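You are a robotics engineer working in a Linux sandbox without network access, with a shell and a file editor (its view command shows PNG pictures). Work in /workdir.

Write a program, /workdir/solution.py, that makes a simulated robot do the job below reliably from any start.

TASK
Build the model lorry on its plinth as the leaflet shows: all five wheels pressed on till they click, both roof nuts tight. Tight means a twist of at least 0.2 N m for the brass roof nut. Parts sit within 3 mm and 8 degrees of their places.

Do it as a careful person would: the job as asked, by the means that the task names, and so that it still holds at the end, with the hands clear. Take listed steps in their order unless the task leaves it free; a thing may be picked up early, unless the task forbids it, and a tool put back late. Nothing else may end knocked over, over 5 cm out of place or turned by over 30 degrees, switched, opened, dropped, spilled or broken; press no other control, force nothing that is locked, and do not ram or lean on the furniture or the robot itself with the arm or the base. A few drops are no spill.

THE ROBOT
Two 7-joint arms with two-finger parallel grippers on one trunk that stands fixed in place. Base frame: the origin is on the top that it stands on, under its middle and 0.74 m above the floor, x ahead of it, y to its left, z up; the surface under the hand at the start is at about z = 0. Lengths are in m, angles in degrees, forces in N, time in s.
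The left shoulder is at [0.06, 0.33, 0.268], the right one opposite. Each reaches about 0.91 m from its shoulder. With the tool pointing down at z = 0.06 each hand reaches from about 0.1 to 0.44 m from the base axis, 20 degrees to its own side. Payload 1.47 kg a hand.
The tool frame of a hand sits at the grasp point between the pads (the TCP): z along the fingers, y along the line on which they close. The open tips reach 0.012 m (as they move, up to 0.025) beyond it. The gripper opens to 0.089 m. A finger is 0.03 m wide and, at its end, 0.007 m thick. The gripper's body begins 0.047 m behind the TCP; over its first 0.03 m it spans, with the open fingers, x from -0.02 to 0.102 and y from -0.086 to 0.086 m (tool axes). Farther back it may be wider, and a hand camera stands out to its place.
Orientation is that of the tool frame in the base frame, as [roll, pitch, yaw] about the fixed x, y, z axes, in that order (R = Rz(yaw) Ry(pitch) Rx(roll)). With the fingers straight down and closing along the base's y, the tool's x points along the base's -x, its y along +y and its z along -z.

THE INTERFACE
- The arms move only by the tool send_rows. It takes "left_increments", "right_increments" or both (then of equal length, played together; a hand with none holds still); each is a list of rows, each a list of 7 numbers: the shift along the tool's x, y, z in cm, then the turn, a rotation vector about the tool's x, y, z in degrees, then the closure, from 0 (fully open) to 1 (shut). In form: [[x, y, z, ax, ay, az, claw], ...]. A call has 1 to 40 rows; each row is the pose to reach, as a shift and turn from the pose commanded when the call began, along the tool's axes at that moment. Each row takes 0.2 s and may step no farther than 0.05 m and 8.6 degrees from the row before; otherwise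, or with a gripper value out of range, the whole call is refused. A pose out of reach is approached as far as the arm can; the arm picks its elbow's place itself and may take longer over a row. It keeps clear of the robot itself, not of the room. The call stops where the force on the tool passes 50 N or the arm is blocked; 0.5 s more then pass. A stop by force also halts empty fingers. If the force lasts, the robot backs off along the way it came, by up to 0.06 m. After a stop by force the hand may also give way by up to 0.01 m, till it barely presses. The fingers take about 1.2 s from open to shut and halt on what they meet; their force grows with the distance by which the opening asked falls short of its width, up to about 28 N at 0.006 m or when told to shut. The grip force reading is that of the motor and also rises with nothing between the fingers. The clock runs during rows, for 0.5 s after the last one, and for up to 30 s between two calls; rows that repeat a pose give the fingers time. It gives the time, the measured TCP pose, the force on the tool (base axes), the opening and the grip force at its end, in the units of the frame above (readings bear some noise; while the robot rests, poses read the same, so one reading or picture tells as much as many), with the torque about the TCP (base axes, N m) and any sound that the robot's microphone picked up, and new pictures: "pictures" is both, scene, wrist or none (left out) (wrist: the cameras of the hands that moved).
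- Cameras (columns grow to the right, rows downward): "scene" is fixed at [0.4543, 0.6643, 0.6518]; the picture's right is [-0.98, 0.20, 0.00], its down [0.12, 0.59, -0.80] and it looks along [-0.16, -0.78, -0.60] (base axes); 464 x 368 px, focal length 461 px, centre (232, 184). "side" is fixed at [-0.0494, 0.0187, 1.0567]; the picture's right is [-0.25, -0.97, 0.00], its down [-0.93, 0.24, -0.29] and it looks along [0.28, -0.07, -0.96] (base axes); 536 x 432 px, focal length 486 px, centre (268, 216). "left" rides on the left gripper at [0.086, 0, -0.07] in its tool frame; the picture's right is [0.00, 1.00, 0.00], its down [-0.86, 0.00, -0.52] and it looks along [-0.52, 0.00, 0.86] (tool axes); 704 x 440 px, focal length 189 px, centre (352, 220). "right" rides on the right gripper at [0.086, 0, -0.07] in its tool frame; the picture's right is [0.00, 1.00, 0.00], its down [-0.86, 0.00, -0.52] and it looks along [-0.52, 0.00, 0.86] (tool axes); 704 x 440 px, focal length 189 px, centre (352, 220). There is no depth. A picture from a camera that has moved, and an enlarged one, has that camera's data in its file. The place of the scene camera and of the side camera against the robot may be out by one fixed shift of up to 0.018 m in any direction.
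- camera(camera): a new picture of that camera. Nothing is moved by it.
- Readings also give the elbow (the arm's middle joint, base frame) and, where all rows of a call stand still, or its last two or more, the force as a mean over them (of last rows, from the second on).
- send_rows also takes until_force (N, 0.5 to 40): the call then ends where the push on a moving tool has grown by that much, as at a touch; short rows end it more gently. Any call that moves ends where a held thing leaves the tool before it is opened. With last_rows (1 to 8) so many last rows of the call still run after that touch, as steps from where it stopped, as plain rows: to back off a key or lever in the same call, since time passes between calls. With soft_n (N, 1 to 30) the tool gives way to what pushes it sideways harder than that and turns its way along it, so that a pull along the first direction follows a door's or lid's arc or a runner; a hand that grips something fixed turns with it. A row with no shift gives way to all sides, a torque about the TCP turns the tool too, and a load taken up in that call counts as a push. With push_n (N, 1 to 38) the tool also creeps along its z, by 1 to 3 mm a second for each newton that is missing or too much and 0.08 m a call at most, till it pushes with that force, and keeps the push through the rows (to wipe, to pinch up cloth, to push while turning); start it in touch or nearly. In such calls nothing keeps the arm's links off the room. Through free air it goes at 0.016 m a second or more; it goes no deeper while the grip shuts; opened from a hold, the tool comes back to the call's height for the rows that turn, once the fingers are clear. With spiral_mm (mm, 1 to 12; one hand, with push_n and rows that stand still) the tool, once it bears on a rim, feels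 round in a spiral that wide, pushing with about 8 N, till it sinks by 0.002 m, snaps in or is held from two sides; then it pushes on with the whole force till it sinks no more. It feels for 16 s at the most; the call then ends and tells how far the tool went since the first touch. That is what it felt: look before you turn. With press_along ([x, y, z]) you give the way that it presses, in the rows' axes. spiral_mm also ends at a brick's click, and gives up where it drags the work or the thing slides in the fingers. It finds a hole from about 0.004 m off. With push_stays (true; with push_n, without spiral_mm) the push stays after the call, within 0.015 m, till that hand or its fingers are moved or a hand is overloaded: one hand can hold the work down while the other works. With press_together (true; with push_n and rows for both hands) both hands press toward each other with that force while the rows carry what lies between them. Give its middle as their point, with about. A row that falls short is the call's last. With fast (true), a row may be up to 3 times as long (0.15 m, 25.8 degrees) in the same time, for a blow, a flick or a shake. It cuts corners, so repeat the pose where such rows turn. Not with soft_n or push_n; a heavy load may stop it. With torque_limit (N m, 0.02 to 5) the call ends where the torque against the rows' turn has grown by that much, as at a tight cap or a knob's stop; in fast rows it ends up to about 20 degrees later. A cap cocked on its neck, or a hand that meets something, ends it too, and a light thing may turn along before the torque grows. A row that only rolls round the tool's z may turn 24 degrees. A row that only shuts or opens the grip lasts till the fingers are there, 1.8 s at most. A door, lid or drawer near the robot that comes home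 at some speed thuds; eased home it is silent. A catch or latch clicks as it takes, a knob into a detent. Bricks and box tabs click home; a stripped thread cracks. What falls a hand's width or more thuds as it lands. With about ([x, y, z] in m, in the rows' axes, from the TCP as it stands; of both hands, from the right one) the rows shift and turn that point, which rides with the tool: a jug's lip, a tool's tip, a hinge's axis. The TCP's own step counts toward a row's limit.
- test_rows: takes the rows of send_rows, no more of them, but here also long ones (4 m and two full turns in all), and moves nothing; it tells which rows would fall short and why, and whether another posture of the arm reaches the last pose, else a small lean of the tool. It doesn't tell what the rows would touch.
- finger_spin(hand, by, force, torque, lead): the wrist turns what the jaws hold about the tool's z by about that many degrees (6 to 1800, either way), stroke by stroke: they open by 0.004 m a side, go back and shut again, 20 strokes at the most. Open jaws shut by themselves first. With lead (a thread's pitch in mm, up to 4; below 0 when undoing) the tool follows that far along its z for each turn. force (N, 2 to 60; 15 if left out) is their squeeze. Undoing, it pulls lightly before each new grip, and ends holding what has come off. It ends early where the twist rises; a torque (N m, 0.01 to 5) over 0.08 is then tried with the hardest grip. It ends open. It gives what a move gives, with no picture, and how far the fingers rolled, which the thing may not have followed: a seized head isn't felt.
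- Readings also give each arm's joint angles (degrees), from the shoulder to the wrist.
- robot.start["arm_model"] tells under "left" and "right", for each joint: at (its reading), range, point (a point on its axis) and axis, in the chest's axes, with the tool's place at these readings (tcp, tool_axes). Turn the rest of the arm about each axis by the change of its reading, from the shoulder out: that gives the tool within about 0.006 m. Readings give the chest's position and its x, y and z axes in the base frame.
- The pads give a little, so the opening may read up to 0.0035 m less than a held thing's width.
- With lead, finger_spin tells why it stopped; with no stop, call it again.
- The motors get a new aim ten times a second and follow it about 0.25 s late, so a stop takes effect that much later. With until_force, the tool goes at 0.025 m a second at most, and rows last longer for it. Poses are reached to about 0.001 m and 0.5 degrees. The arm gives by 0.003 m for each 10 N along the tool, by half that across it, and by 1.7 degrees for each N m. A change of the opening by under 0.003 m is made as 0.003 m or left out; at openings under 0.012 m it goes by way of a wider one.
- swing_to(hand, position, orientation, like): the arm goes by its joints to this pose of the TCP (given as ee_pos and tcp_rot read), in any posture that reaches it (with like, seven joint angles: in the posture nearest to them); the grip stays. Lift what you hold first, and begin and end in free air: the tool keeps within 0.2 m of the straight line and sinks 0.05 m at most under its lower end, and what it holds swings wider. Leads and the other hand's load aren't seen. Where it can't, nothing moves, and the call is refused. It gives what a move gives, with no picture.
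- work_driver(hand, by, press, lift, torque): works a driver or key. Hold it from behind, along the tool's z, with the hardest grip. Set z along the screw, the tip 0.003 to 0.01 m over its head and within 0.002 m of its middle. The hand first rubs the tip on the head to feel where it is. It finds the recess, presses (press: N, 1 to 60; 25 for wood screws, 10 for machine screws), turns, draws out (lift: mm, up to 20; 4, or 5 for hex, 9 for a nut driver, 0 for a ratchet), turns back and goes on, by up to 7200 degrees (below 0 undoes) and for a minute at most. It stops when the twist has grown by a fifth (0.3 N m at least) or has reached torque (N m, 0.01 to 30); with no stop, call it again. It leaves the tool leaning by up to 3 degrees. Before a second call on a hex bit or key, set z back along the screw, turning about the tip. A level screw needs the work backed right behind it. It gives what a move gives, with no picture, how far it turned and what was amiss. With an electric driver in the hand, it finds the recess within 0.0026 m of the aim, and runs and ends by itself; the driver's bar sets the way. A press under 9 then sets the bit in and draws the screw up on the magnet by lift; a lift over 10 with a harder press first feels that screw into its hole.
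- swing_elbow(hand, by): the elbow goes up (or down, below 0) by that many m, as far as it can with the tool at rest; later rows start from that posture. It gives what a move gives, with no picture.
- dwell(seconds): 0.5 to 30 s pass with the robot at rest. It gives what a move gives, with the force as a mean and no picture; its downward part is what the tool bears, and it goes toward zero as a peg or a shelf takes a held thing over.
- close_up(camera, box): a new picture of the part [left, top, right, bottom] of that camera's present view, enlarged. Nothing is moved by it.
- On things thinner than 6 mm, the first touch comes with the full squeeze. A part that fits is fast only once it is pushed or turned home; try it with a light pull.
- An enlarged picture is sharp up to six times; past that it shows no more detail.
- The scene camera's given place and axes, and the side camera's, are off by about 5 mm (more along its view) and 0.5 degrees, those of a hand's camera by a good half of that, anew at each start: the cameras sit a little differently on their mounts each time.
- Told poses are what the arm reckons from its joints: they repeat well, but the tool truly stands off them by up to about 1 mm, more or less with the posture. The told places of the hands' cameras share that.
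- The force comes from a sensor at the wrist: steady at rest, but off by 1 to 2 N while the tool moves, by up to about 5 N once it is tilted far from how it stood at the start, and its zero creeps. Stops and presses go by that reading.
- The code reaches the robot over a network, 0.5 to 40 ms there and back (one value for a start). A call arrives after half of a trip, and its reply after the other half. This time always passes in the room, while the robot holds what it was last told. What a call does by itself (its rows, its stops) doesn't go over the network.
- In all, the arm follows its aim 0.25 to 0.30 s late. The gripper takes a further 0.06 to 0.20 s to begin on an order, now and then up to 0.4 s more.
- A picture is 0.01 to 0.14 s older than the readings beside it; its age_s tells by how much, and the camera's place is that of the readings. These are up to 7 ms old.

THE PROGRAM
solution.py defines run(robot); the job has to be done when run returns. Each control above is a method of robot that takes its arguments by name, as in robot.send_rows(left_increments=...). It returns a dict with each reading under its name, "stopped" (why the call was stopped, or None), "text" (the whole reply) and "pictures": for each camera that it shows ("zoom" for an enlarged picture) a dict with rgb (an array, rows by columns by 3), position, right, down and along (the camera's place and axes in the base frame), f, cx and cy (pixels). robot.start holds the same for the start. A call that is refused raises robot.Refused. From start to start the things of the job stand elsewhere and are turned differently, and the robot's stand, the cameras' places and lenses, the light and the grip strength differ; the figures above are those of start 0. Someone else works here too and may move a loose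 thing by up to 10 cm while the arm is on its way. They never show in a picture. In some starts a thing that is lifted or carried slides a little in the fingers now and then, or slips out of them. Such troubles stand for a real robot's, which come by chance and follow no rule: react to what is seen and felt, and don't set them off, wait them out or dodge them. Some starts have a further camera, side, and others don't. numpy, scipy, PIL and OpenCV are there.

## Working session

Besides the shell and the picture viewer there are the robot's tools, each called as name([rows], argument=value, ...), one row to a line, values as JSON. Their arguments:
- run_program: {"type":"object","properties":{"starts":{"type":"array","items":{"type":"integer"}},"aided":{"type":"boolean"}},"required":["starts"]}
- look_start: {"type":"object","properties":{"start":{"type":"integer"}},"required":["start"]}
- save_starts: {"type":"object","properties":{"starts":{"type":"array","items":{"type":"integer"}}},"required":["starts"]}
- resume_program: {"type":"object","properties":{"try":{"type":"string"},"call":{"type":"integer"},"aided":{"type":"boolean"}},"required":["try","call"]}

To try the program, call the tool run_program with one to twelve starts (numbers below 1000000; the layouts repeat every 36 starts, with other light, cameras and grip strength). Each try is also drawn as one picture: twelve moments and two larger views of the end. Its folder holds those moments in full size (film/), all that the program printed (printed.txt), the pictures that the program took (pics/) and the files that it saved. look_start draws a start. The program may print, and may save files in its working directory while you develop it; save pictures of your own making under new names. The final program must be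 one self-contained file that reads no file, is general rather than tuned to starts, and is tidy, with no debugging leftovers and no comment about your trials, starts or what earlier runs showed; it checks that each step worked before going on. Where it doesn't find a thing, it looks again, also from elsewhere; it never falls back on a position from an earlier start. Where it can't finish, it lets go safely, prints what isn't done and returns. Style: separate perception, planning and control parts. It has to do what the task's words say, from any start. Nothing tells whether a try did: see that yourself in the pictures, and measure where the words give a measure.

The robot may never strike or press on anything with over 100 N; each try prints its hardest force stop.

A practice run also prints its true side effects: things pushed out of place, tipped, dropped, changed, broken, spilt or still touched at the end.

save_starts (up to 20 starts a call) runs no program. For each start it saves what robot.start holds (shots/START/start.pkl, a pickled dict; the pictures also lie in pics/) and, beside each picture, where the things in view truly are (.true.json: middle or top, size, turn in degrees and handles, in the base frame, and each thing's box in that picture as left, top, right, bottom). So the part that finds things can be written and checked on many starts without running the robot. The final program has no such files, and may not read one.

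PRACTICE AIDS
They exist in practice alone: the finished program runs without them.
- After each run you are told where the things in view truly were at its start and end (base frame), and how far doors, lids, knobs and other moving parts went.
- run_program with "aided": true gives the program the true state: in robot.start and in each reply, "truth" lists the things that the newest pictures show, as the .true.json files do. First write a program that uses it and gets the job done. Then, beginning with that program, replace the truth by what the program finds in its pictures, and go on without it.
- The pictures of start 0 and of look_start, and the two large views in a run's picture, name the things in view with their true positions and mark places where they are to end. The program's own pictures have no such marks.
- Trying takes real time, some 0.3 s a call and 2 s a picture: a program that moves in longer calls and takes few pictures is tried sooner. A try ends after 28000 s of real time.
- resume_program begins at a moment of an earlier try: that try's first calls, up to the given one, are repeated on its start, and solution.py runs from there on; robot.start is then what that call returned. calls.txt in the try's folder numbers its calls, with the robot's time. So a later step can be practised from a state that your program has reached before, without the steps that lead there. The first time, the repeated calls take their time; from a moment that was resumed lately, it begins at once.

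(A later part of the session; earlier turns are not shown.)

```bash
cd /workdir
awk '$1>=735' runs/037_start87/log.txt | cut -c1-190 | tail -30; cat exp/why.py exp/show.py dev_tools.py; ls runs/037_start87 runs/037_start87/film
```

```text
735     grip 34.0 (33.8) 28.1
736   put right lean 30 [ 75  20   0  93  -8  96 166] cost 0.98 ret 0.00 sweep 0
742     measure clockwork unit s 0.73 m 0.000 c 0.77 [-0.   0.4 -0.6 -0.   0.  -0.2] err [ 0.4  0.3 -1. ]
742     measure chassis s 0.78 m 0.000 c 0.74 [ 0.1 -0.1  0.1 -0.  -0.   0. ] err [ 0.1 -0.  -0.6]
745     measure clockwork unit s 0.83 m 0.000 c 0.71 [ 0.  -0.2  0.2 -0.2 -0.  -0. ] err [-0.1 -0.  -1.3]
745     measure chassis s 0.78 m 0.000 c 0.79 [-0.2 -0.1 -0.3  0.  -0.1  0. ] err [-0.1 -0.1 -0.9]
745     out 17.1 aside 0.5 turn 0.4 F [ 0.5  0.3 -1. ] 
747     out 0.1 aside 0.3 turn 0.2 F [0.1 0.1 0.4] touch
750     measure chassis s 0.76 m 0.000 c 0.66 [-0.1  0.2  0.2 -0.2  0.1 -0. ] err [-0.1  0.1 -0.7]
750     measure clockwork unit s 0.86 m 0.000 c 0.70 [ 0.   0.  -0.5 -0.4  0.1  0.2] err [-0.4  0.5 -2.1]
750   released out -0.5 aside 0.3 turn 0.4
750 STEP 5 radiator clock 872.5 real 1439
750   plan radiator [403. 320.  21.] to chassis w 44.0 tip [9. 0. 8.] total 1.00 right lean 15 [64 49  0 52 -8 66 31] cost 0.72 ret 0.00 sweep 0
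757     measure radiator s 0.67 m 0.000 c 0.71 [ 2.5  0.4  0.1  0.  -0.1 -0.1] err [0.2 0.2 0. ]
760     grip 44.0 (44.0) 27.2
761   put right lean 15 [ 69 -10   0 135   8  41 -27] cost 0.17 ret 0.00 sweep 0
763    ! swing_to stopped (right hand): the held thing left the tool; the commanded pose is now the measured one thud
763 SETBACK the radiator slipped from the right hand
768   identify 0.33 radiator [231. 140.   5.] [1. 0. 0.] |
768 SETBACK no radiator can be brought to its place
768 SETBACK no radiator can be brought to its place
768 SETBACK no radiator can be brought to its place
768 SETBACK no radiator can be brought to its place
769 END real 1620 cpu 265 fitted 5
"""why.py run kind index step : why a part cannot be brought"""
from lab import *
import dev_tools as D
from exp.feas import short
def get(a): return D.from_truth(int(a)) if a.isdigit() else D.builder(a,34 if a=='018_start0' else 'end')
def why(b,part,step,n=8):
    A,B=Berth(b.reach,part),Berth(b.reach,part,step)
    print('part at',part.middle,'from feet',np.linalg.norm((part.middle-FEET)[:,:2],axis=1),'place',b.bench.where(step)[:3,3])
    for name,bs in (('start',(A,)),('goal',(B,)),('both',(A,B))):
        print(name)
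        for c,g in itertools.islice(shortlist(*bs),n):
            row=[]
            for be in bs:
                row.append('|')
                for _,arm,w in b.reach.modes():
                    s=be.stands(arm,w,[g]).get(g); row.append('%s:%.1f'%(short(s),s.cost) if s else '-')
            print('  %.2f flaw %.2f w %.0f'%(c,g.flaw,g.width/MM),g.tool[:3,2].round(2),(carry(g.tool,tip_reach(g.width)*Z)/MM).round(),*row)
def parts_of(b,arm,postures):
    R=b.reach; other=R.other(arm).chain; c,r,inb=arm.chain.balls(postures)
    room=(b.bench.room.clearance(c)-r)
    own=(np.linalg.norm(c[:,inb:,None]-arm.chain.column[:,:3],axis=-1)-arm.chain.column[:,3]).min(-1)-r[inb:]
    body=np.vstack([POLE_BALLS,other.column]); oth=(np.linalg.norm(c[:,:,None]-body[:,:3],axis=-1)-body[:,3]).min(-1)-r
    return room.min(1),own.min(1),oth.min(1),room.argmin(1),own.argmin(1)+inb
def best_margins(b,A,gs):
    for g in gs:
        tools=[t for t,_ in A.tools(g)]
        print('grasp',g.tool[:3,2].round(2),g.tool[:3,0].round(2),len(tools))
        for _,arm,w in b.reach.modes():
            for si,style in enumerate(Chain.STYLES[w]):
                best=None
                for ret in Reach.RETREATS:
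                    P=np.array([[t,*b.reach._approach(t,ret)] for t in tools]); q,room=arm.chain.solve(P.reshape(-1,4,4),style); m=parts_of(b,arm,q)
                    sc=np.min([room*.06,*m[:3]],0).reshape(-1,4); i=sc.min(1).argmax(); j=4*i+sc[i].argmin()
                    if best is None or sc.min(1).max()>best[0]: best=(sc.min(1).max(),ret,j%4,room[j]/DEG,[x[j] for x in m],q[j])
                if best[0]>-.05: print('   ',arm.side,w,si,'ret',best[1],'at',best[2],'joint %.0f'%best[3],'room/own/other',(np.array(best[4][:3])/MM).round(),best[4][3:],(best[5]/DEG).round())
if __name__=='__main__':
    b=get(sys.argv[1]); b.bench.level(); k=int(sys.argv[2]); step=LEAFLET[k]; parts=b.bench.all(step.kind); part=parts[int(sys.argv[3]) if len(sys.argv)>3 else 0]
    for s in LEAFLET[:k]:
        p=[t for t in b.bench.all(s.kind) if t not in b.fitted.values() and t is not part][0]; p.put(s.pose(),b.bench.bearer(s)); b.fitted[s]=p
    why(b,part,step)
"""show.py run call.. : the pictures of those calls with the state that held AFTER measuring (next view's state) or before (-b)"""
from lab import *
import dev_tools as D
args=[a for a in sys.argv[1:] if not a.startswith('-')]; run=args[0]; calls=[int(a) for a in args[1:]]
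V=views(run,lambda d:not calls or d['call'] in calls); ims=[]
for v in V:
    if calls and v.d['call'] not in calls: continue
    im=(255*(bgr(v)/255.)**.75).astype(np.uint8)
    if '-n' not in sys.argv:
        palms=[Thing(Kind('hand',Shape(),'dark')) for _ in range(2)]; b=D.bench(v.d['state'],palms)
        for t in b.placed:
            b._stage(v,t); overlay(im,v,t.kind.shape,t.pose)
    if '-m' in sys.argv: im[~v.filled]//=3
    cv2.putText(im,str(v.d['call']),(3,14),0,.5,(0,255,255)); ims.append(im)
tile(ims,2 if len(ims)>1 else 1)
from lab import *
OLD=[0,1,6,10,11,12,13,14,15,16,17,18,2,3,4,5,7,8,9,19,20]   # new index -> index in states of runs <= 027
def states(run):
    S=pickle.load(open(glob.glob(f'/workdir/runs/{run}/**/states.pkl',recursive=True)[0],'rb'))
    if int(run[:3])<=27:
        for d in S.values(): convert(d)
    return S
def convert(d):
    T=[d['things'][i] for i in OLD]
    d['things']=[(m@pose(rotation=ON_EDGE) if 12<=k<16 else m,None if i is None else OLD.index(i)) for k,(m,i) in enumerate(T)]
    d['fitted']={s:OLD.index(t) for s,t in d['fitted'].items()}
    return d
def bench(d,palms=None):
    b=Bench(); T=b.things+(palms or [Thing(Kind('hand',Shape(),'dark')) for _ in range(2)])
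    for t,(place,i) in zip(T,d['things']): t.put(place,None if i is None else T[i])
    if 'heights' in d: b.room.heights=d['heights'].astype(float); b.room.plain=d.get('plain',d['heights']==0)
    return b
def builder(run,key='end'):
    class R:
        start=pickle.load(open(glob.glob(f'/workdir/runs/{run}/**/first.pkl',recursive=True)[0],'rb'))
    b=Builder(R); d=states(run)[key]
    T=b.bench.things+[a.palm for a in b.arms]
    for t,(place,i) in zip(T,d['things']): t.put(place,None if i is None else T[i])
    b.fitted.update({LEAFLET[s]:T[t] for s,t in d['fitted'].items()})
    b.bench.room.heights=d['heights'].astype(float); b.bench.room.plain=d.get('plain',d['heights']==0)
    if os.path.exists(f'/tmp/room_{run}.pkl'): b.bench.room.heights,b.bench.room.plain=pickle.load(open(f'/tmp/room_{run}.pkl','rb'))
    b.bench.room.settle()
    for a in b.arms: a.__dict__.update(d['arms'][a.side])
    for t,(seen,haunts) in zip(T,d.get('lore',[])): t.last_seen,t.haunts=seen,[(m,None if i is None else T[i]) for m,i in haunts]
    for a in b.arms if 'more' in d else []:
        s,g=d['more'][a.side]; a.stand,a.grasp=s and Stand(a,*s),g and Grasp(*g)
    b.arms.sort(key=lambda a:a.side!=d['first'])
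    return b
def from_truth(i):
    class R: start=start(i)
    b=Builder(R); t=truth(i); B=b.bench
    def get(n): return [x for x in t if n in x['name']]
    def put(kind,c,yaw,k=0):
        th=B.all(kind)[k]; Rm=turn(Z,yaw*DEG); m=Rm@kind.shape.middle; th.put(pose([c[0]-m[0],c[1]-m[1],0],Rm)@kind.rests[0])
    for n,kind in (('chassis',CHASSIS),('clockwork',CLOCKWORK),('bonnet',BONNET),('radiator',RADIATOR),('seat',SEAT),('cab roof',ROOF),('bed',BED),('steering',STEERING_WHEEL),('nut',NUT)):
        x=get(n)[0]; put(kind,x['centre'],x['yaw'])
    w=get('lorry wheel'); put(WHEEL_RACK,np.mean([x['centre'] for x in w],0),w[0]['yaw'])
    s=get('board'); c=np.mean([x['centre'] for x in s],0); d=np.subtract(get('tailboard')[0]['centre'],c); put(BOARD_RACK,c,np.arctan2(d[1],d[0])/DEG-90)
    P=np.vstack([carry(x.pose,x.kind.shape.corners) for x in B.placed]); lo,hi=P.min(0)-.12,P.max(0)+.12; S=B.room.spots
    B.room.heights[(S[...,0]<hi[0])&(S[...,1]>min(lo[1],-.5))&(S[...,1]<max(hi[1],.5))]=0; B.room.heights[S[...,0]<.9]*=(np.abs(S[...,1])>1.1)[S[...,0]<.9]; B.room.plain=B.room.heights==0; B.room.settle()
    return b
runs/037_start87:
calls.txt
film
film.png
first.pkl
log.txt
pics
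printed.txt
solution.py
states.pkl
views.pkl

runs/037_start87/film:
00_0s.png
01_39s.png
02_82s.png
03_122s.png
04_170s.png
05_236s.png
06_295s.png
07_414s.png
08_568s.png
09_701s.png
10_820s.png
11_931s.png
```

View /workdir/runs/037_start87/film.png

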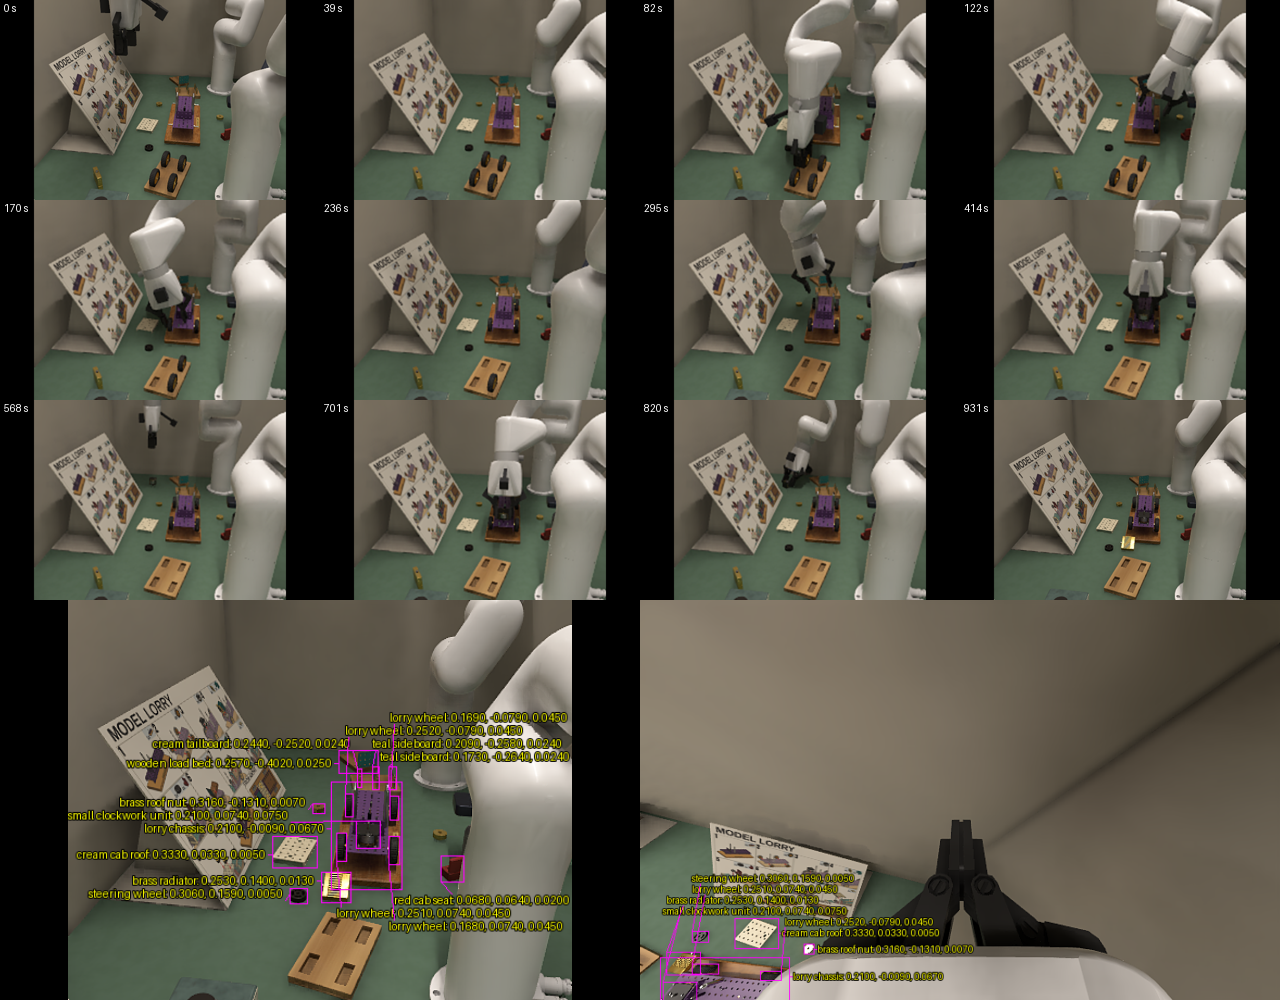

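```bash
cd /workdir && export OMP_NUM_THREADS=1 && timeout 200 python -m exp.show 037_start87 250 257 263 270 280 285 && cp v/m.png v/a.png && timeout 200 python -m exp.show 037_start94 507 510 545 558
```

```text
(no output)
```

View /workdir/v/a.png

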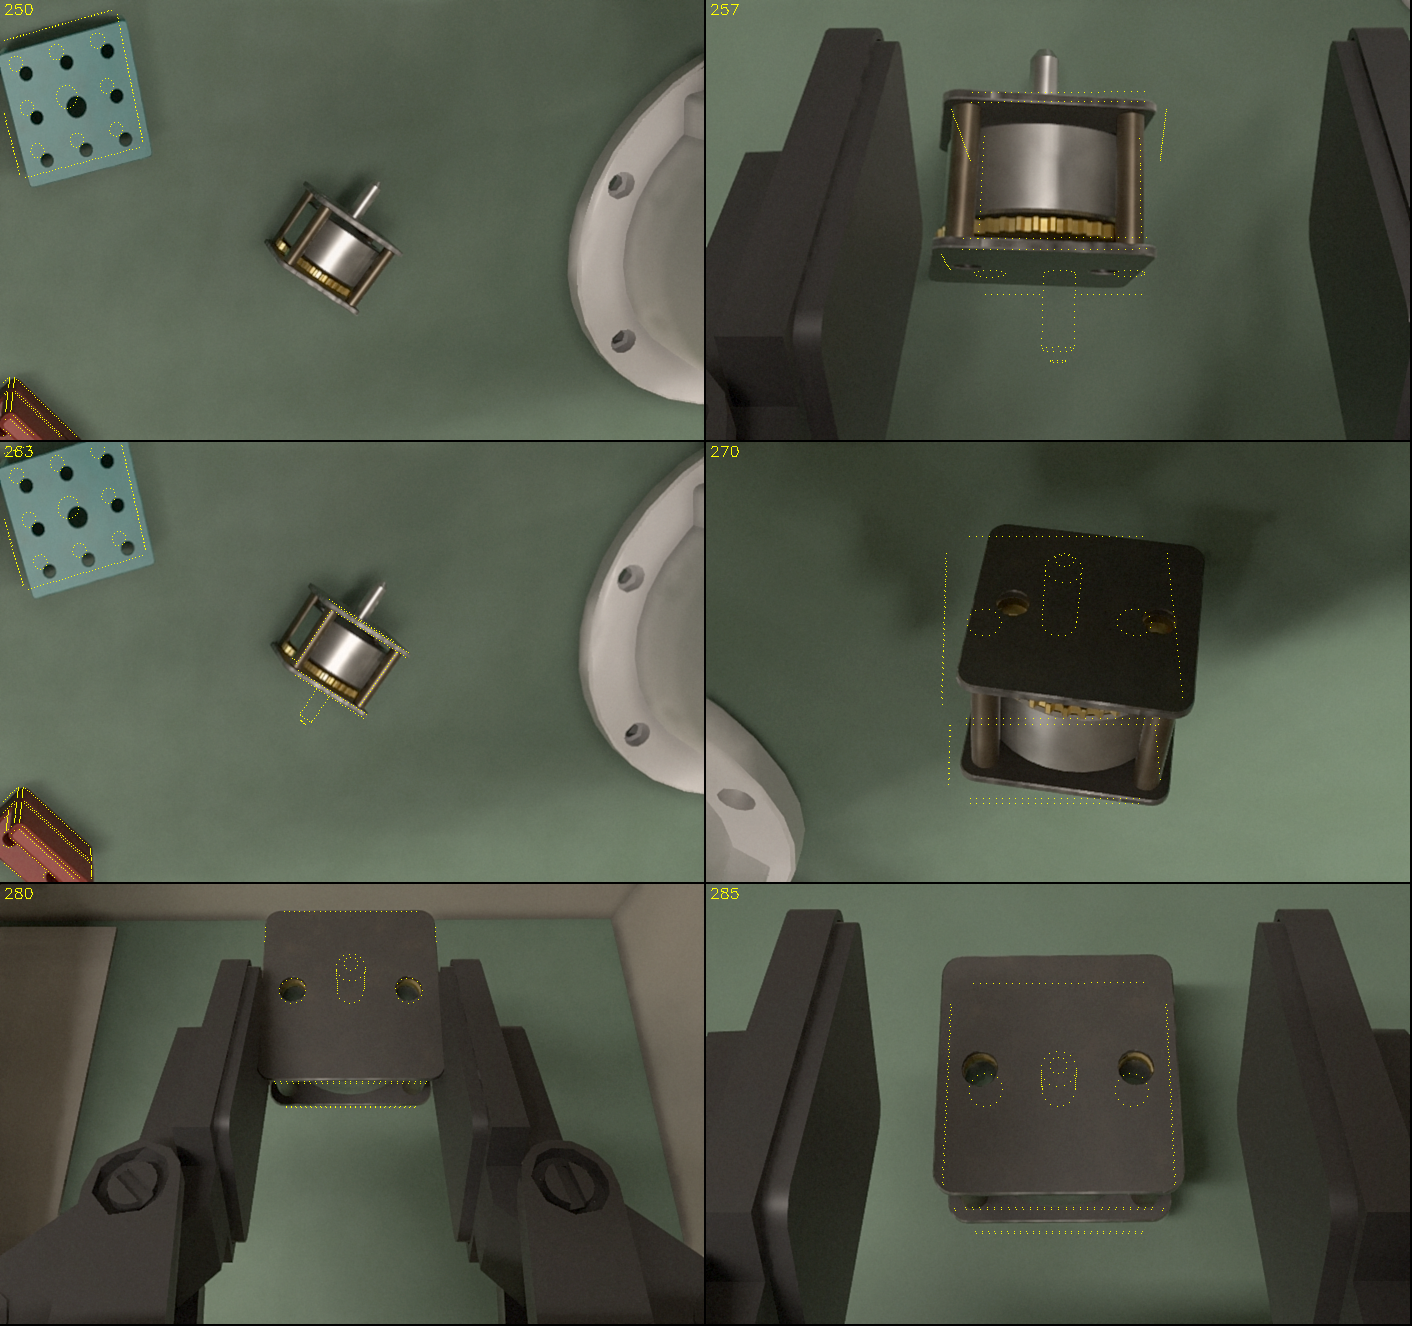

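View /workdir/v/m.png

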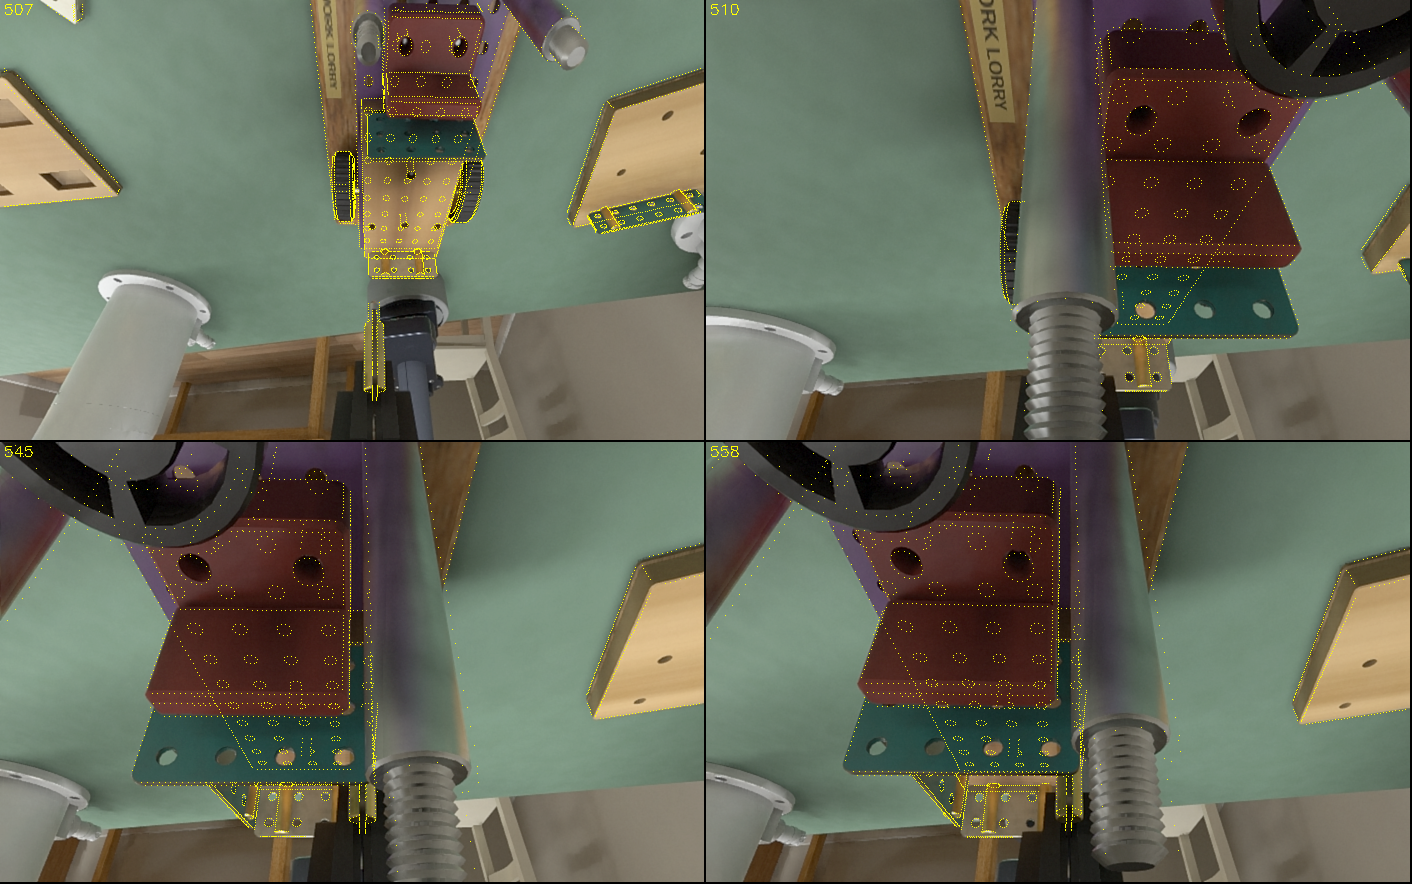

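```bash
cd /workdir && cat src/b1_shapes.py | sed -n 1,140p; sed -n 1,140p src/b3_kit.py
```

```text
# ======================================================================================
# The kit
# ======================================================================================
# The chassis frame lies in the middle of the deck's top, x toward the tail.

PITCH = 12.7
DECK = 56 * MM
AXLES = (-82.9, 70.1)
AXLE_LEVEL = -11
DECK_PINS = ((-109.5, -12.7), (-109.5, 12.7), (-94, 0), (-72, 0), (-11, -11), (-11, 11), (45.5, 0), (81.5, 0))
PILLARS = ((-27, -26), (-27, 26))


def grid(count):
    return (np.arange(count) - (count - 1) / 2) * PITCH


def draw_chassis():
    shape = Shape(2.0)
    shape.box((-116, 116), (-31.75, 31.75), (-17, 0))
    shape.box((-128, 128), (-55, 55), (-56, -42.6), trim=4)
    for x, y in itertools.product(grid(18), grid(5)):
        shape.ring((x, y, 0), 2.03)
    for x, y in DECK_PINS:
        shape.rod((x, y, 0), 2, (0, 10), rims=(False, False))
    shape.box((-61.35, -59.85), (-25.4, 25.4), (0, 27.7), trim=2)
    shape.rod((-44, 0, 0), 3.25, (0, 32))
    shape.rod((-44, 0, 0), 2, (32, 40), rims=(False, False))
    for x, y in PILLARS:
        shape.rod((x, y, 0), 4.45, (0, 66.3))
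        shape.rod((x, y, 0), 2.9, (66.3, 76.5), rims=(False, False))
    for x, side in itertools.product(AXLES, (-1, 1)):
        shape.rod((x, 0, AXLE_LEVEL), 4.85, (side * 31.75, side * 34.7), axis=1)
        shape.rod((x, 0, AXLE_LEVEL), 2, (side * 34.7, side * 48.5), axis=1, rims=(False, False))
    return shape


def draw_wheel():
    shape = Shape(1.0)
    shape.rod((0, 0, 0), 21.6, (-4.7, 4.7))
    shape.rod((0, 0, 0), 19.6, (-6.5, 6.5))
    for side, radius in itertools.product((-1, 1), (15.55, 4.45, 2.75)):
        shape.ring((0, 0, side * 6.5), radius)
    return shape


def draw_clockwork():
    shape = Shape(1.0)
    shape.box((-16.9, 16.9), (-16.9, 16.9), (22.4, 24), trim=3)
    shape.box((-16.9, 16.9), (-16.9, 16.9), (0, 1.6), trim=3)
    shape.rod((0, 0, 0), 13, (1.6, 22.4), rims=(False, False))
    shape.rod((0, 0, 0), 2.5, (24, 35.3))
    shape.ring((0, 0, 37), 1.2)
    for side in (-1, 1):
        shape.ring((side * 11, 0, 24), 2.5)
    return shape


def draw_radiator():
    shape = Shape(1.0)
    shape.box((-5.45, 5.45), (-22, 22), (0, 38), bevel=0.83, trim=1.5)
    shape.rod((0, 0, 0), 3.15, (38, 41.8))
    return shape


def draw_bonnet():
    shape = Shape(1.0)
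    shape.box((-19.5, 19.5), (-20, 20), (29.5, 31))
    for side in (-1, 1):
        shape.box((-19.5, 19.5), (side * 18.5, side * 20), (0, 29.5))
    for x, y, z in itertools.product(grid(3), grid(3), (29.5, 31)):
        shape.ring((x, y, z), 2.1 if x or y else 3.2)
    return shape


def draw_steering_wheel():
    shape = Shape(1.0)
    shape.rod((0, 0, 0), 13, (-4.5, 4.5))
    for side, radius in itertools.product((-1, 1), (10.2, 6.45, 2.75)):
        shape.ring((0, 0, side * 4.5), radius)
    return shape


def draw_seat():
    shape = Shape(1.0)
    shape.box((-12, 12), (-19, 19), (0, 16), bevel=1.28, trim=2)
    shape.box((5.1, 12), (-19, 19), (16, 40.3), bevel=1.28, trim=2)
    for side in (-1, 1):
        shape.ring((-2.9, side * 11, 16), 2.95)
    return shape


def draw_bed():
    shape = Shape(1.2)
    shape.box((-50.9, 50.9), (-28.45, 28.45), (0, 11.9))
    shape.box((-50.1, -48.5), (-25.3, 25.3), (11.9, 50), trim=2)
    for side in (-1, 1):
        for x, y in ((side * 18, 0), (-31.4, side * 23), (19.4, side * 23), (44, side * 12.7)):
            shape.ring((x, y, 11.9), 2.6)
    return shape


def draw_board(columns):
    half = columns * PITCH / 2
    shape = Shape(1.0)
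    shape.box((-half, half), (-0.75, 0.75), (0, 25.3), trim=2.5)
    for side in (-1, 1):
        shape.rod((side * (half - PITCH), 0, 0), 3.3, (0, 23.6))
        shape.rod((side * (half - PITCH), 0, 0), 2, (-10, 0), rims=(False, False))
        for x, z in itertools.product(grid(columns), 12.7 + grid(2)):
            shape.ring((x, side * 0.75, z), 2.1, axis=1)
    return shape


def draw_roof():
    shape = Shape(1.2)
    shape.box((-38.1, 38.1), (-28, 28), (8.5, 10))
    for side in (-1, 1):
        shape.box((-38.1, 38.1), (side * 26.5, side * 28), (0, 8.5))
        shape.ring((side * 26, 0, 10), 3.4)
    for x, y, z in itertools.product(grid(6), grid(4), (8.5, 10)):
        shape.ring((x, y, z), 2.05)
    return shape


def draw_nut():
    shape = Shape(0.8)
    shape.rod((0, 0, 0), 12.1, (3, 13))
    shape.rod((0, 0, 0), 6, (0, 3), rims=(True, False))
    for z in (0, 13):
        shape.ring((0, 0, z), 3.25)
    return shape


def draw_rack(half_x, half_y, height):
    shape = Shape(1.5)
    shape.box((-half_x, half_x), (-half_y, half_y), (0, height), trim=3)
    return shape


# ======================================================================================
# The parts and the leaflet's steps
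# ======================================================================================

@dataclass(eq=False)
class Grasp:
    """The tool's pose in a part's frame, the width that the fingers close on, and how poor a hold that gives.

    Grasps of one family come from the same direction.
    """
    tool: np.ndarray
    width: float
    flaw: float = 0.0
    family: tuple = ()


@dataclass(eq=False)
class Pinch:
    """A box in a part (mm) on whose faces the fingers can close along an axis, and what speaks against doing so."""
    closing: np.ndarray
    xs: tuple
    ys: tuple
    zs: tuple
    flaw: float = 0.0

    LEANS = np.arange(-60, 61, 15) * DEG
    RISES = np.array([-11, -8, -5, 1.6, 2.6, 4.5, 7.5, 11, 15, 20, 26]) * MM

    def bearings(self):
        """Each way of coming at the box: the side that is taken for its bottom, and the tool's axes."""
        across = np.roll(self.closing, 1), np.roll(self.closing, 2)
        for side, sign, lean, flip in itertools.product(across, (-1, 1), self.LEANS, (-1, 1)):
            fingers = turn(self.closing, lean) @ (sign * side)
            yield sign * side, np.transpose([np.cross(flip * self.closing, fingers), flip * self.closing, fingers])

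    def grasps(self, down, axes, shape):
        """The grasps of one bearing, with the pads' leading corners at several heights and places along the box."""
        low, high = np.transpose([self.xs, self.ys, self.zs]) * MM
        width, middle, along = (high - low) @ self.closing, (low + high) / 2, np.cross(self.closing, down)
        half = (high - low) / 2 * (1 - self.closing)
        face = middle + list(itertools.product(*(np.linspace(-size, size, round(size / MM) + 1) for size in half)))
        corner = axes @ [PAD * np.sign(np.round(axes[:, 0] @ down, 6)), 0, tip_reach(width)]
        slides = np.arange(-26, 27) * 2.5 * MM
        underneath = (shape.corners @ down).max() - middle @ down - half @ np.abs(down)
        for rise in np.unique(np.maximum(self.RISES, 1.6 * MM - underneath)):
            places = middle + (half @ np.abs(down) - rise) * down - corner + slides[:, None] * along
            x, _, z = np.moveaxis((face - places[:, None]) @ axes - tip_reach(width) * Z, -1, 0)
            inset = np.minimum(PAD - np.abs(x), np.minimum(-z, PAD_LENGTH + z))
            shares = (inset > 0) / np.maximum((inset > 0).sum(1, keepdims=True), 1)
            patch = shares @ face
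            size = np.sqrt(np.abs(shares @ (face**2).sum(1) - (patch**2).sum(1)))
            lever = np.linalg.norm((patch - shape.balance) * (1 - self.closing), axis=1)
            flaws = (0.6 * np.exp(-np.maximum(inset.max(1), 0) / (4 * MM)) + 0.5 * np.exp(-size / (3 * MM))
                     + 8 * lever + 0.5 * np.abs(slides) + self.flaw)
            for index in range(flaws.argmin() % 3, len(slides), 3):
                if inset[index].max() > 0.8 * MM:
                    yield Grasp(pose(places[index], axes), width, flaws[index], (self, *axes.round(3).ravel()))


@dataclass(eq=False)
class Kind:
    """A sort of thing.

    turns counts the turns about its z that leave it as it was, and a reversible one may be turned over as well.
    up is the direction in it that points up on the lorry.
    """
    name: str
    shape: Shape
    colours: str
    turns: int = 1
    pinches: tuple = ()
    reversible: bool = False
    up: tuple = (0, 0, 1)

    @cached_property
    def twins(self):
        return np.array([pose(rotation=turn(Z, 2 * np.pi * index / self.turns) @ turn(X, over * np.pi))
                         for over in range(1 + self.reversible) for index in range(self.turns)])

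    def nearest(self, where, other):
        """Of a pose's twins, the one that is turned least from another pose."""
        twins = where @ self.twins
        return twins[np.einsum("nij,ij->n", twins[:, :3, :3], other[:3, :3]).argmax()]

    def unlike(self, directions, others, angle):
        """Whether no twin turns some directions into any of the others."""
        turned = self.twins[:, :3, :3] @ directions
        return all(np.abs(turned - other).max((1, 2)).min() > angle for other in others)

    @cached_property
    def rests(self):
        """The ways in which it can lie on the table, the right way up first."""
        downs = []
        for down in self.shape.footings:
            if self.unlike(down[:, None], downs, 12 * DEG):
                downs.append(down[:, None])
        return sorted((self.resting(upending(down.ravel())) for down in downs), key=self.uprightness, reverse=True)

    @cached_property
    def attitudes(self):
        """Its rests, and ways of being tilted that are spread evenly between them."""
        downs = [-rest[2, :3, None] for rest in self.rests]
        for down in unit(np.array([each for each in itertools.product(range(-4, 5), repeat=3) if any(each)])):
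            if self.unlike(down[:, None], downs, 17 * DEG):
                downs.append(down[:, None])
        return [self.resting(upending(down.ravel())) for down in downs]

    @cached_property
    def tips(self):
        """Ways of standing it on an edge from which it falls the right way up."""
        def height(axis, tilt):
            return carry(self.resting(turn(axis, tilt * DEG) @ self.rests[0][:3, :3]), self.shape.balance)[2]

        return [self.resting(turn(axis, tilt * DEG) @ self.rests[0][:3, :3]) for tilt in (30, 60) for axis in (X, Y, -X, -Y)
                if np.diff([height(axis, angle) for angle in range(0, tilt + 11, 10)]).min() > 0]

    def uprightness(self, where):
        return ((where @ self.twins)[:, 2, :3] @ self.up).max()

    def resting(self, axes):
        return pose(-(self.shape.corners @ axes[2]).min() * Z, axes)

    def levelled(self, where):
        """A pose put flat on the table, if it is all but that."""
        for rest, twin in itertools.product(self.rests, self.twins):
            off = (rest @ twin)[2] - where[2]
            if np.linalg.norm(off[:3]) < 3 * DEG and abs(off[3]) < 5 * MM:
                return slid(rest @ twin, where)
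        return where

    @cached_property
    def grasps(self):
        found = []
        for pinch in self.pinches:
            bearings = []
            for down, axes in pinch.bearings():
                if self.unlike(np.c_[down, axes], bearings, DEG):
                    bearings.append(np.c_[down, axes])
```

```bash
cd /workdir && cat src/c1_edges.py; cat lab.py | head -70
```

```text
# ======================================================================================
# Perception
# ======================================================================================

EDGE_BIAS = 0.25 * MM

# The table top as a camera usually shows it: the logarithms of green over red and over blue, and of green.
TABLE_TINT = np.array([0.21, 0.17])
TABLE_LIGHT = 4.7
HUES = {"teal": 50 * DEG, "purple": 160 * DEG, "red": -134 * DEG, "yellow": -70 * DEG}


class View:
    """A picture with the pose of its camera (x right, y down, z along), the hand in it and what blocks it."""

    def __init__(self, rgb, camera, focal, centre, hand):
        self.rgb = rgb
        self.camera = camera
        self.focal = focal
        self.centre = np.asarray(centre, float)
        self.hand = hand
        self.blockers = []
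        self.size = np.array(rgb.shape[1::-1])
        self.tone = np.log(rgb.astype(np.float32) + 25)

    def project(self, points):
        local = carry(inverse(self.camera), points)
        depth = np.maximum(local[..., 2:], 1e-3)
        return self.centre + self.focal * local[..., :2] / depth

    def inside(self, pixels, border=0):
        return ((pixels >= border) & (pixels <= self.size - 1 - border)).all(-1)

    def rays(self, pixels):
        flat = (np.asarray(pixels, float) - self.centre) / self.focal
        return np.concatenate([flat, np.ones(flat.shape[:-1] + (1,))], -1) @ self.camera[:3, :3].T

    def on_level(self, pixels, height):
        rays = self.rays(pixels)
        return self.camera[:3, 3] + rays * (height - self.camera[2, 3]) / np.minimum(rays[..., 2:], -1e-6)

    def pixel_size(self, point):
        return carry(inverse(self.camera), point)[2] / self.focal

    @cached_property
    def fingers(self):
        """Which pixels the hand itself may take up."""
        return self.covered([self.hand], 3 * MM)

    @cached_property
    def against_table(self):
        """How each pixel differs from the green table top in hue, in richness and in light."""
        tone = np.log(cv2.GaussianBlur(self.rgb.astype(np.float32), (0, 0), 1.0) + 4)
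        light = tone[..., 1]
        tint = light[..., None] - tone[..., ::2]
        samples, levels = tint[::3, ::3].reshape(-1, 2), light[::3, ::3].ravel()
        greenish = (samples.sum(1) > 0.24) & (levels > 3.4) & ~self.fingers[::3, ::3].ravel()
        green, level = TABLE_TINT, TABLE_LIGHT
        for width in (0.1, 0.07, 0.05, 0.04, 0.04):
            weights = np.r_[greenish * np.exp(-0.5 * ((samples - green) ** 2).sum(1) / width**2), 20]
            green = np.average(np.vstack([samples, TABLE_TINT]), 0, weights)
            level = np.average(np.r_[levels, TABLE_LIGHT], 0, weights)
        tint = tint - green
        return tint @ unit(TABLE_TINT[::-1] * [1, -1]), tint @ unit(TABLE_TINT), light - level

    @cached_property
    def bare(self):
        """Which pixels show the bare table top."""
        hue, richness, light = self.against_table
        stray = np.hypot(hue / 0.075, richness / np.where(richness > 0, 0.16, 0.11))
        return ndimage.binary_opening((stray < 1) & (light > -1.2) & (light < 0.55), np.ones((3, 3)))

    @cached_property
    def filled(self):
        """Which pixels show anything but the table top, small holes in things included."""
        return ndimage.binary_fill_holes(~self.bare)

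    @cached_property
    def _colours(self):
        hue, richness, light = self.against_table
        richness = richness + np.linalg.norm(TABLE_TINT)
        angle, strength = np.arctan2(hue, richness), np.hypot(hue, richness)
        masks = {name: (strength > 0.15) & (np.abs(wrap(angle - middle)) < 33 * DEG) for name, middle in HUES.items()}
        masks["dark"] = (strength < 0.17 - 0.3 * np.minimum(light + 0.7, 0)) & (light < 0.3)
        masks["pale"] = (strength < 0.3) & (richness < 0.2) & (light > 0.1)
        return masks

    def showing(self, kind):
        """Which pixels show one of a kind's colours."""
        return np.any([self._colours[name] for name in kind.colours.split()], 0)

    @cached_property
    def open_table(self):
        """The wide, even stretches of bare table top: no look-alike with an edge round it counts."""
        hue, _, light = self.against_table
        even = (np.abs(hue) < 0.05) & (ndimage.gaussian_gradient_magnitude(light, 0.8) < 0.035)
        labels, _ = ndimage.label(ndimage.binary_opening(self.bare & even, np.ones((3, 3))))
        return ndimage.binary_dilation((labels > 0) & (np.bincount(labels.ravel())[labels] > 2500)) & self.bare

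    def silhouette(self, shape, where, shrink=1):
        """The pixels that a shape covers, in a picture made smaller by a whole factor."""
        canvas = np.zeros((self.size[::-1] + shrink - 1) // shrink, np.uint8)
        pixels = np.clip(self.project(carry(where, shape.corners)) / shrink, -4000, 4000)
        for hull in np.split(np.rint(pixels * 16).astype(np.int32), np.cumsum([len(h) for h in shape.hulls])[:-1]):
            cv2.fillConvexPoly(canvas, cv2.convexHull(hull), 1, shift=4)
        return canvas.astype(bool)

    def covered(self, drawn, margin):
        """The pixels that some shapes cover or come near to."""
        mask = np.zeros(self.size[::-1], np.uint8)
        for shape, where in drawn:
            width = 1 + 2 * int(np.ceil(margin / max(self.pixel_size(where[:3, 3]), 0.15 * MM)))
            mask |= cv2.dilate(self.silhouette(shape, where).astype(np.uint8), np.ones((width, width), np.uint8))
        return mask > 0

    def core(self, shape, where, margin):
        """The pixels well within a shape's silhouette."""
        width = 1 + 2 * int(np.ceil(margin / max(self.pixel_size(where[:3, 3]), 0.15 * MM)))
        return cv2.erode(self.silhouette(shape, where).astype(np.uint8), np.ones((width, width), np.uint8)) > 0

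    def missing(self, shape, where):
        """The share of a shape's silhouette in which the bare table top shows instead."""
        core = self.core(shape, where, 1.5 * MM)
        return np.count_nonzero(core & ~self.filled & ~self.fingers) / max(np.count_nonzero(core), 1)

    def blocked(self, points):
        hidden = np.zeros(len(points), bool)
        for shape, where, skin in self.blockers:
            back = inverse(where)
            hidden |= shape.hides(carry(back, points), carry(back, self.camera[:3, 3]), skin)
        return hidden

    def likeness(self, kind, where):
        """The share of a thing's visible surface that shows its colours; a half if none of it is visible."""
        points = kind.shape.surface[::1 + len(kind.shape.surface) // 700]
        points = carry(where, points[~kind.shape.hides(points, carry(inverse(where), self.camera[:3, 3]))])
        pixels = self.project(points[~self.blocked(points)])
        columns, rows = np.rint(pixels[self.inside(pixels)]).astype(int).T
        return (np.count_nonzero(self.showing(kind)[rows, columns]) + 3) / (len(rows) + 6)

    def edges(self, shape, where):
        """The visible edge points of a shape (own frame), their pixels and their normals in the picture."""
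        eye = carry(inverse(where), self.camera[:3, 3])
        points, tangents = shape.outline(eye)
        steep = np.abs((unit(eye - points) * tangents).sum(1)) > 0.97
        keep = self.inside(self.project(carry(where, points)), 3) & ~steep
        points, tangents = points[keep], tangents[keep]
        keep = ~shape.hides(points, eye) & ~self.blocked(carry(where, points))
        points, tangents = points[keep], tangents[keep]
        pixels = self.project(carry(where, points))
        along = unit(self.project(carry(where, points + 0.1 * MM * tangents)) - pixels)
        return points, pixels, along[:, ::-1] * [1, -1]

    def contrast(self, pixels, normals, reach):
        """The steps in colour met along each normal within reach pixels: offsets and strengths (0 to 1)."""
        offsets = np.arange(-reach - 4, reach + 5)
        along = normals[:, ::-1] * [-1, 1]
        profile = 0
        for slide in (-1.5, 0, 1.5):
            spots = (pixels + slide * along)[:, None] + offsets[:, None] * normals[:, None]
            profile = profile + cv2.remap(self.tone, spots.astype(np.float32), None, cv2.INTER_LINEAR,
                                          borderMode=cv2.BORDER_REPLICATE) / 3
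        slope = np.linalg.norm(ndimage.gaussian_filter1d(profile, 0.9, axis=1, order=1), axis=2)[:, 3:-3]
        before, middle, after = slope[:, :-2], slope[:, 1:-1], slope[:, 2:]
        peak = (middle >= before) & (middle > after)
        nudge = 0.5 * (before - after) / np.minimum(before - 2 * middle + after, -1e-9)
        return offsets[4:-4] + np.where(peak, nudge, 0), np.where(peak, middle**2 / (middle**2 + 0.04**2), 0)


@dataclass
class Fit:
    """A fitted pose, the share of the shape's edges that the picture bears out, and how many edge points it shows."""
    pose: np.ndarray
    support: float
    count: int = 1


def fit_edges(view, shape, guess, spread, reach, axes=np.eye(3), start=None):
    """Fit a shape's pose to the edges in a view.

    spread tells how far the pose may be off the guess, as shifts along the axes and turns about them;
    reach is how far edges are sought from the start, which is the guess unless another is given.
    """
    whiten = np.kron(np.eye(2), axes.T @ guess[:3, :3]) / np.maximum(spread, 1e-6)[:, None]
    prior = whiten.T @ whiten
    where = guess if start is None else start
    for narrowing in (1.0, 0.4, 0.0):
        points, pixels, normals = view.edges(shape, where)
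        if len(points) < 12:
            return Fit(guess, 0.0)
        width = np.clip(narrowing * reach / view.pixel_size(carry(where, points.mean(0))), 2.5, 80)
        offsets, strengths = view.contrast(pixels, normals, int(width) + 1)
        moved = [view.project(carry(where @ from_twist(step), points)) for step in 1e-5 * np.eye(6)]
        slopes = ((np.array(moved) - pixels) * normals).sum(2).T / 1e-5
        so_far, step, index = to_twist(inverse(guess) @ where), np.zeros(6), np.arange(len(slopes))
        for sigma in np.maximum(width * np.geomspace(0.6, 0.25, 8), 0.8):
            votes = strengths * np.exp(-0.5 * ((offsets - (slopes @ step)[:, None]) / sigma) ** 2)
            best = votes.argmax(1)
            pull = slopes.T * votes[index, best] / (2 * sigma) ** 2
            step = np.linalg.solve(pull @ slopes + prior, pull @ offsets[index, best] - prior @ so_far)
        where = where @ from_twist(step)
    return Fit(where, float(votes.max(1).mean()), len(points))


def track(view, shape, guess, spread, axes=np.eye(3), reach=3 * MM, enough=0.7):
    """The best fit near a guess; unless the first one is good enough, others are begun where the guess is in doubt."""
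    best = fit_edges(view, shape, guess, spread, reach, axes)
    doubts = spread * np.repeat([1, shape.radius], 3) / reach
    for count, index, sign in itertools.product((1, 2), np.argsort(-doubts), (-1, 1)):
        if best.support < enough and doubts[index] > 0.8 * count:
            twist = np.eye(6)[index] * sign * count * 1.3 * spread / doubts
            start = guess @ from_twist(np.kron(np.eye(2), guess[:3, :3].T @ axes) @ twist)
            best = max(best, fit_edges(view, shape, guess, spread, reach, axes, start), key=lambda fit: fit.support)
    again = fit_edges(view, shape, guess, spread, MM, axes, best.pose)
    return again if again.support > 0.9 * best.support else best


def follow(view, shape, guess, spread):
    """The fit right at a guess, unless one farther off is borne out clearly better; few edges prove little."""
    near = fit_edges(view, shape, guess, spread, 1.2 * MM)
    if near.support > 0.66:
        return near
    far = track(view, shape, guess, spread, enough=0.62)
    return far if far.support > near.support + 0.02 + min(30 / far.count, 0.2) else near


def settle_depth(view, shape, guess, fitted, spread):
    """Slide a fitted pose along the line of sight, where one picture tells little, to agree with the guess."""
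    middle = carry(fitted, shape.middle)
    sight = middle - view.camera[:3, 3]
    doubt = np.linalg.norm(sight) * EDGE_BIAS / shape.radius
    along, off = unit(sight) / spread[:3], (middle - carry(guess, shape.middle)) / spread[:3]
    return shifted(fitted, -unit(sight) * (along @ off) / (along @ along + doubt**-2))


def find_mount(view, tool, opening):
    """How the camera truly sits on the hand, from where it sees the fingers."""
    spread = np.array([4 * MM, 4 * MM, 4 * MM, 0.2 * DEG, 0.2 * DEG, 0.2 * DEG])
    view.blockers = []
    fit = track(view, draw_finger_edges(opening), tool, spread, tool[:3, :3], 3.5 * MM, enough=0.9)
    return Fit(inverse(fit.pose) @ view.camera, fit.support)
"""offline helpers on top of the built solution"""
import sys,glob,json,pickle,time,re,os,importlib
sys.path.insert(0,'/workdir')
import numpy as np, cv2
from solution import *
from off import tile, truth
np.set_printoptions(precision=4,suppress=True,linewidth=170)
def load(f,opening=FULL_OPENING):
    j=json.load(open(f[:-3]+'json')); im=cv2.imread(f)[...,::-1].copy()
    cam=pose(j['position'],straighten(np.transpose([j['right'],j['down'],j['along']])))
    v=View(im,cam,j['f'],(j['cx']-.5,j['cy']-.5),(draw_hand(opening),cam@inverse(CAMERA))); v.name=f.split('/')[-1][:-4]; return v
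def files(run,pat='*'):
    return sorted([f for f in glob.glob(f'/workdir/runs/{run}/pics/{pat}.png') if not re.search('scene|side',f.split('/')[-1])],key=lambda f:int(f.split('/')[-1].split('_')[0]))
def bgr(v): return v.rgb[...,::-1].copy()
def overlay(im,v,shape,T,col=(0,255,255)):
    for p in v.edges(shape,T)[1]: im[int(round(p[1])),int(round(p[0]))]=col
    return im
def start(i): return pickle.load(open(f'/workdir/shots/{i%36}/start.pkl','rb'))
def records(run):
    fh=open(glob.glob(f'/workdir/runs/{run}/**/views.pkl',recursive=True)[0],'rb'); L=[]
    while fh.peek(1):
        x=pickle.load(fh); L+=x if isinstance(x,list) else [x]
    return L
def views(run,want=lambda d:True):
    """generator; the pictures are matched by their sums"""
    cache=f'/tmp/sums_{run}.pkl'
    if not os.path.exists(cache): pickle.dump({int(cv2.imread(f)[::7,::7].sum()):f for f in files(run)},open(cache,'wb'))
    ims=pickle.load(open(cache,'rb'))
    for d in records(run):
        if d['sum'] not in ims or not want(d): continue
        f=ims[d['sum']]; v=View(cv2.imread(f)[...,::-1].copy(),d['tool']@d['mount'],d['f'],d['centre'],(draw_hand(d['opening']),d['tool'])); v.name=f.split('/')[-1][:-4]; v.d=d; yield v
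```

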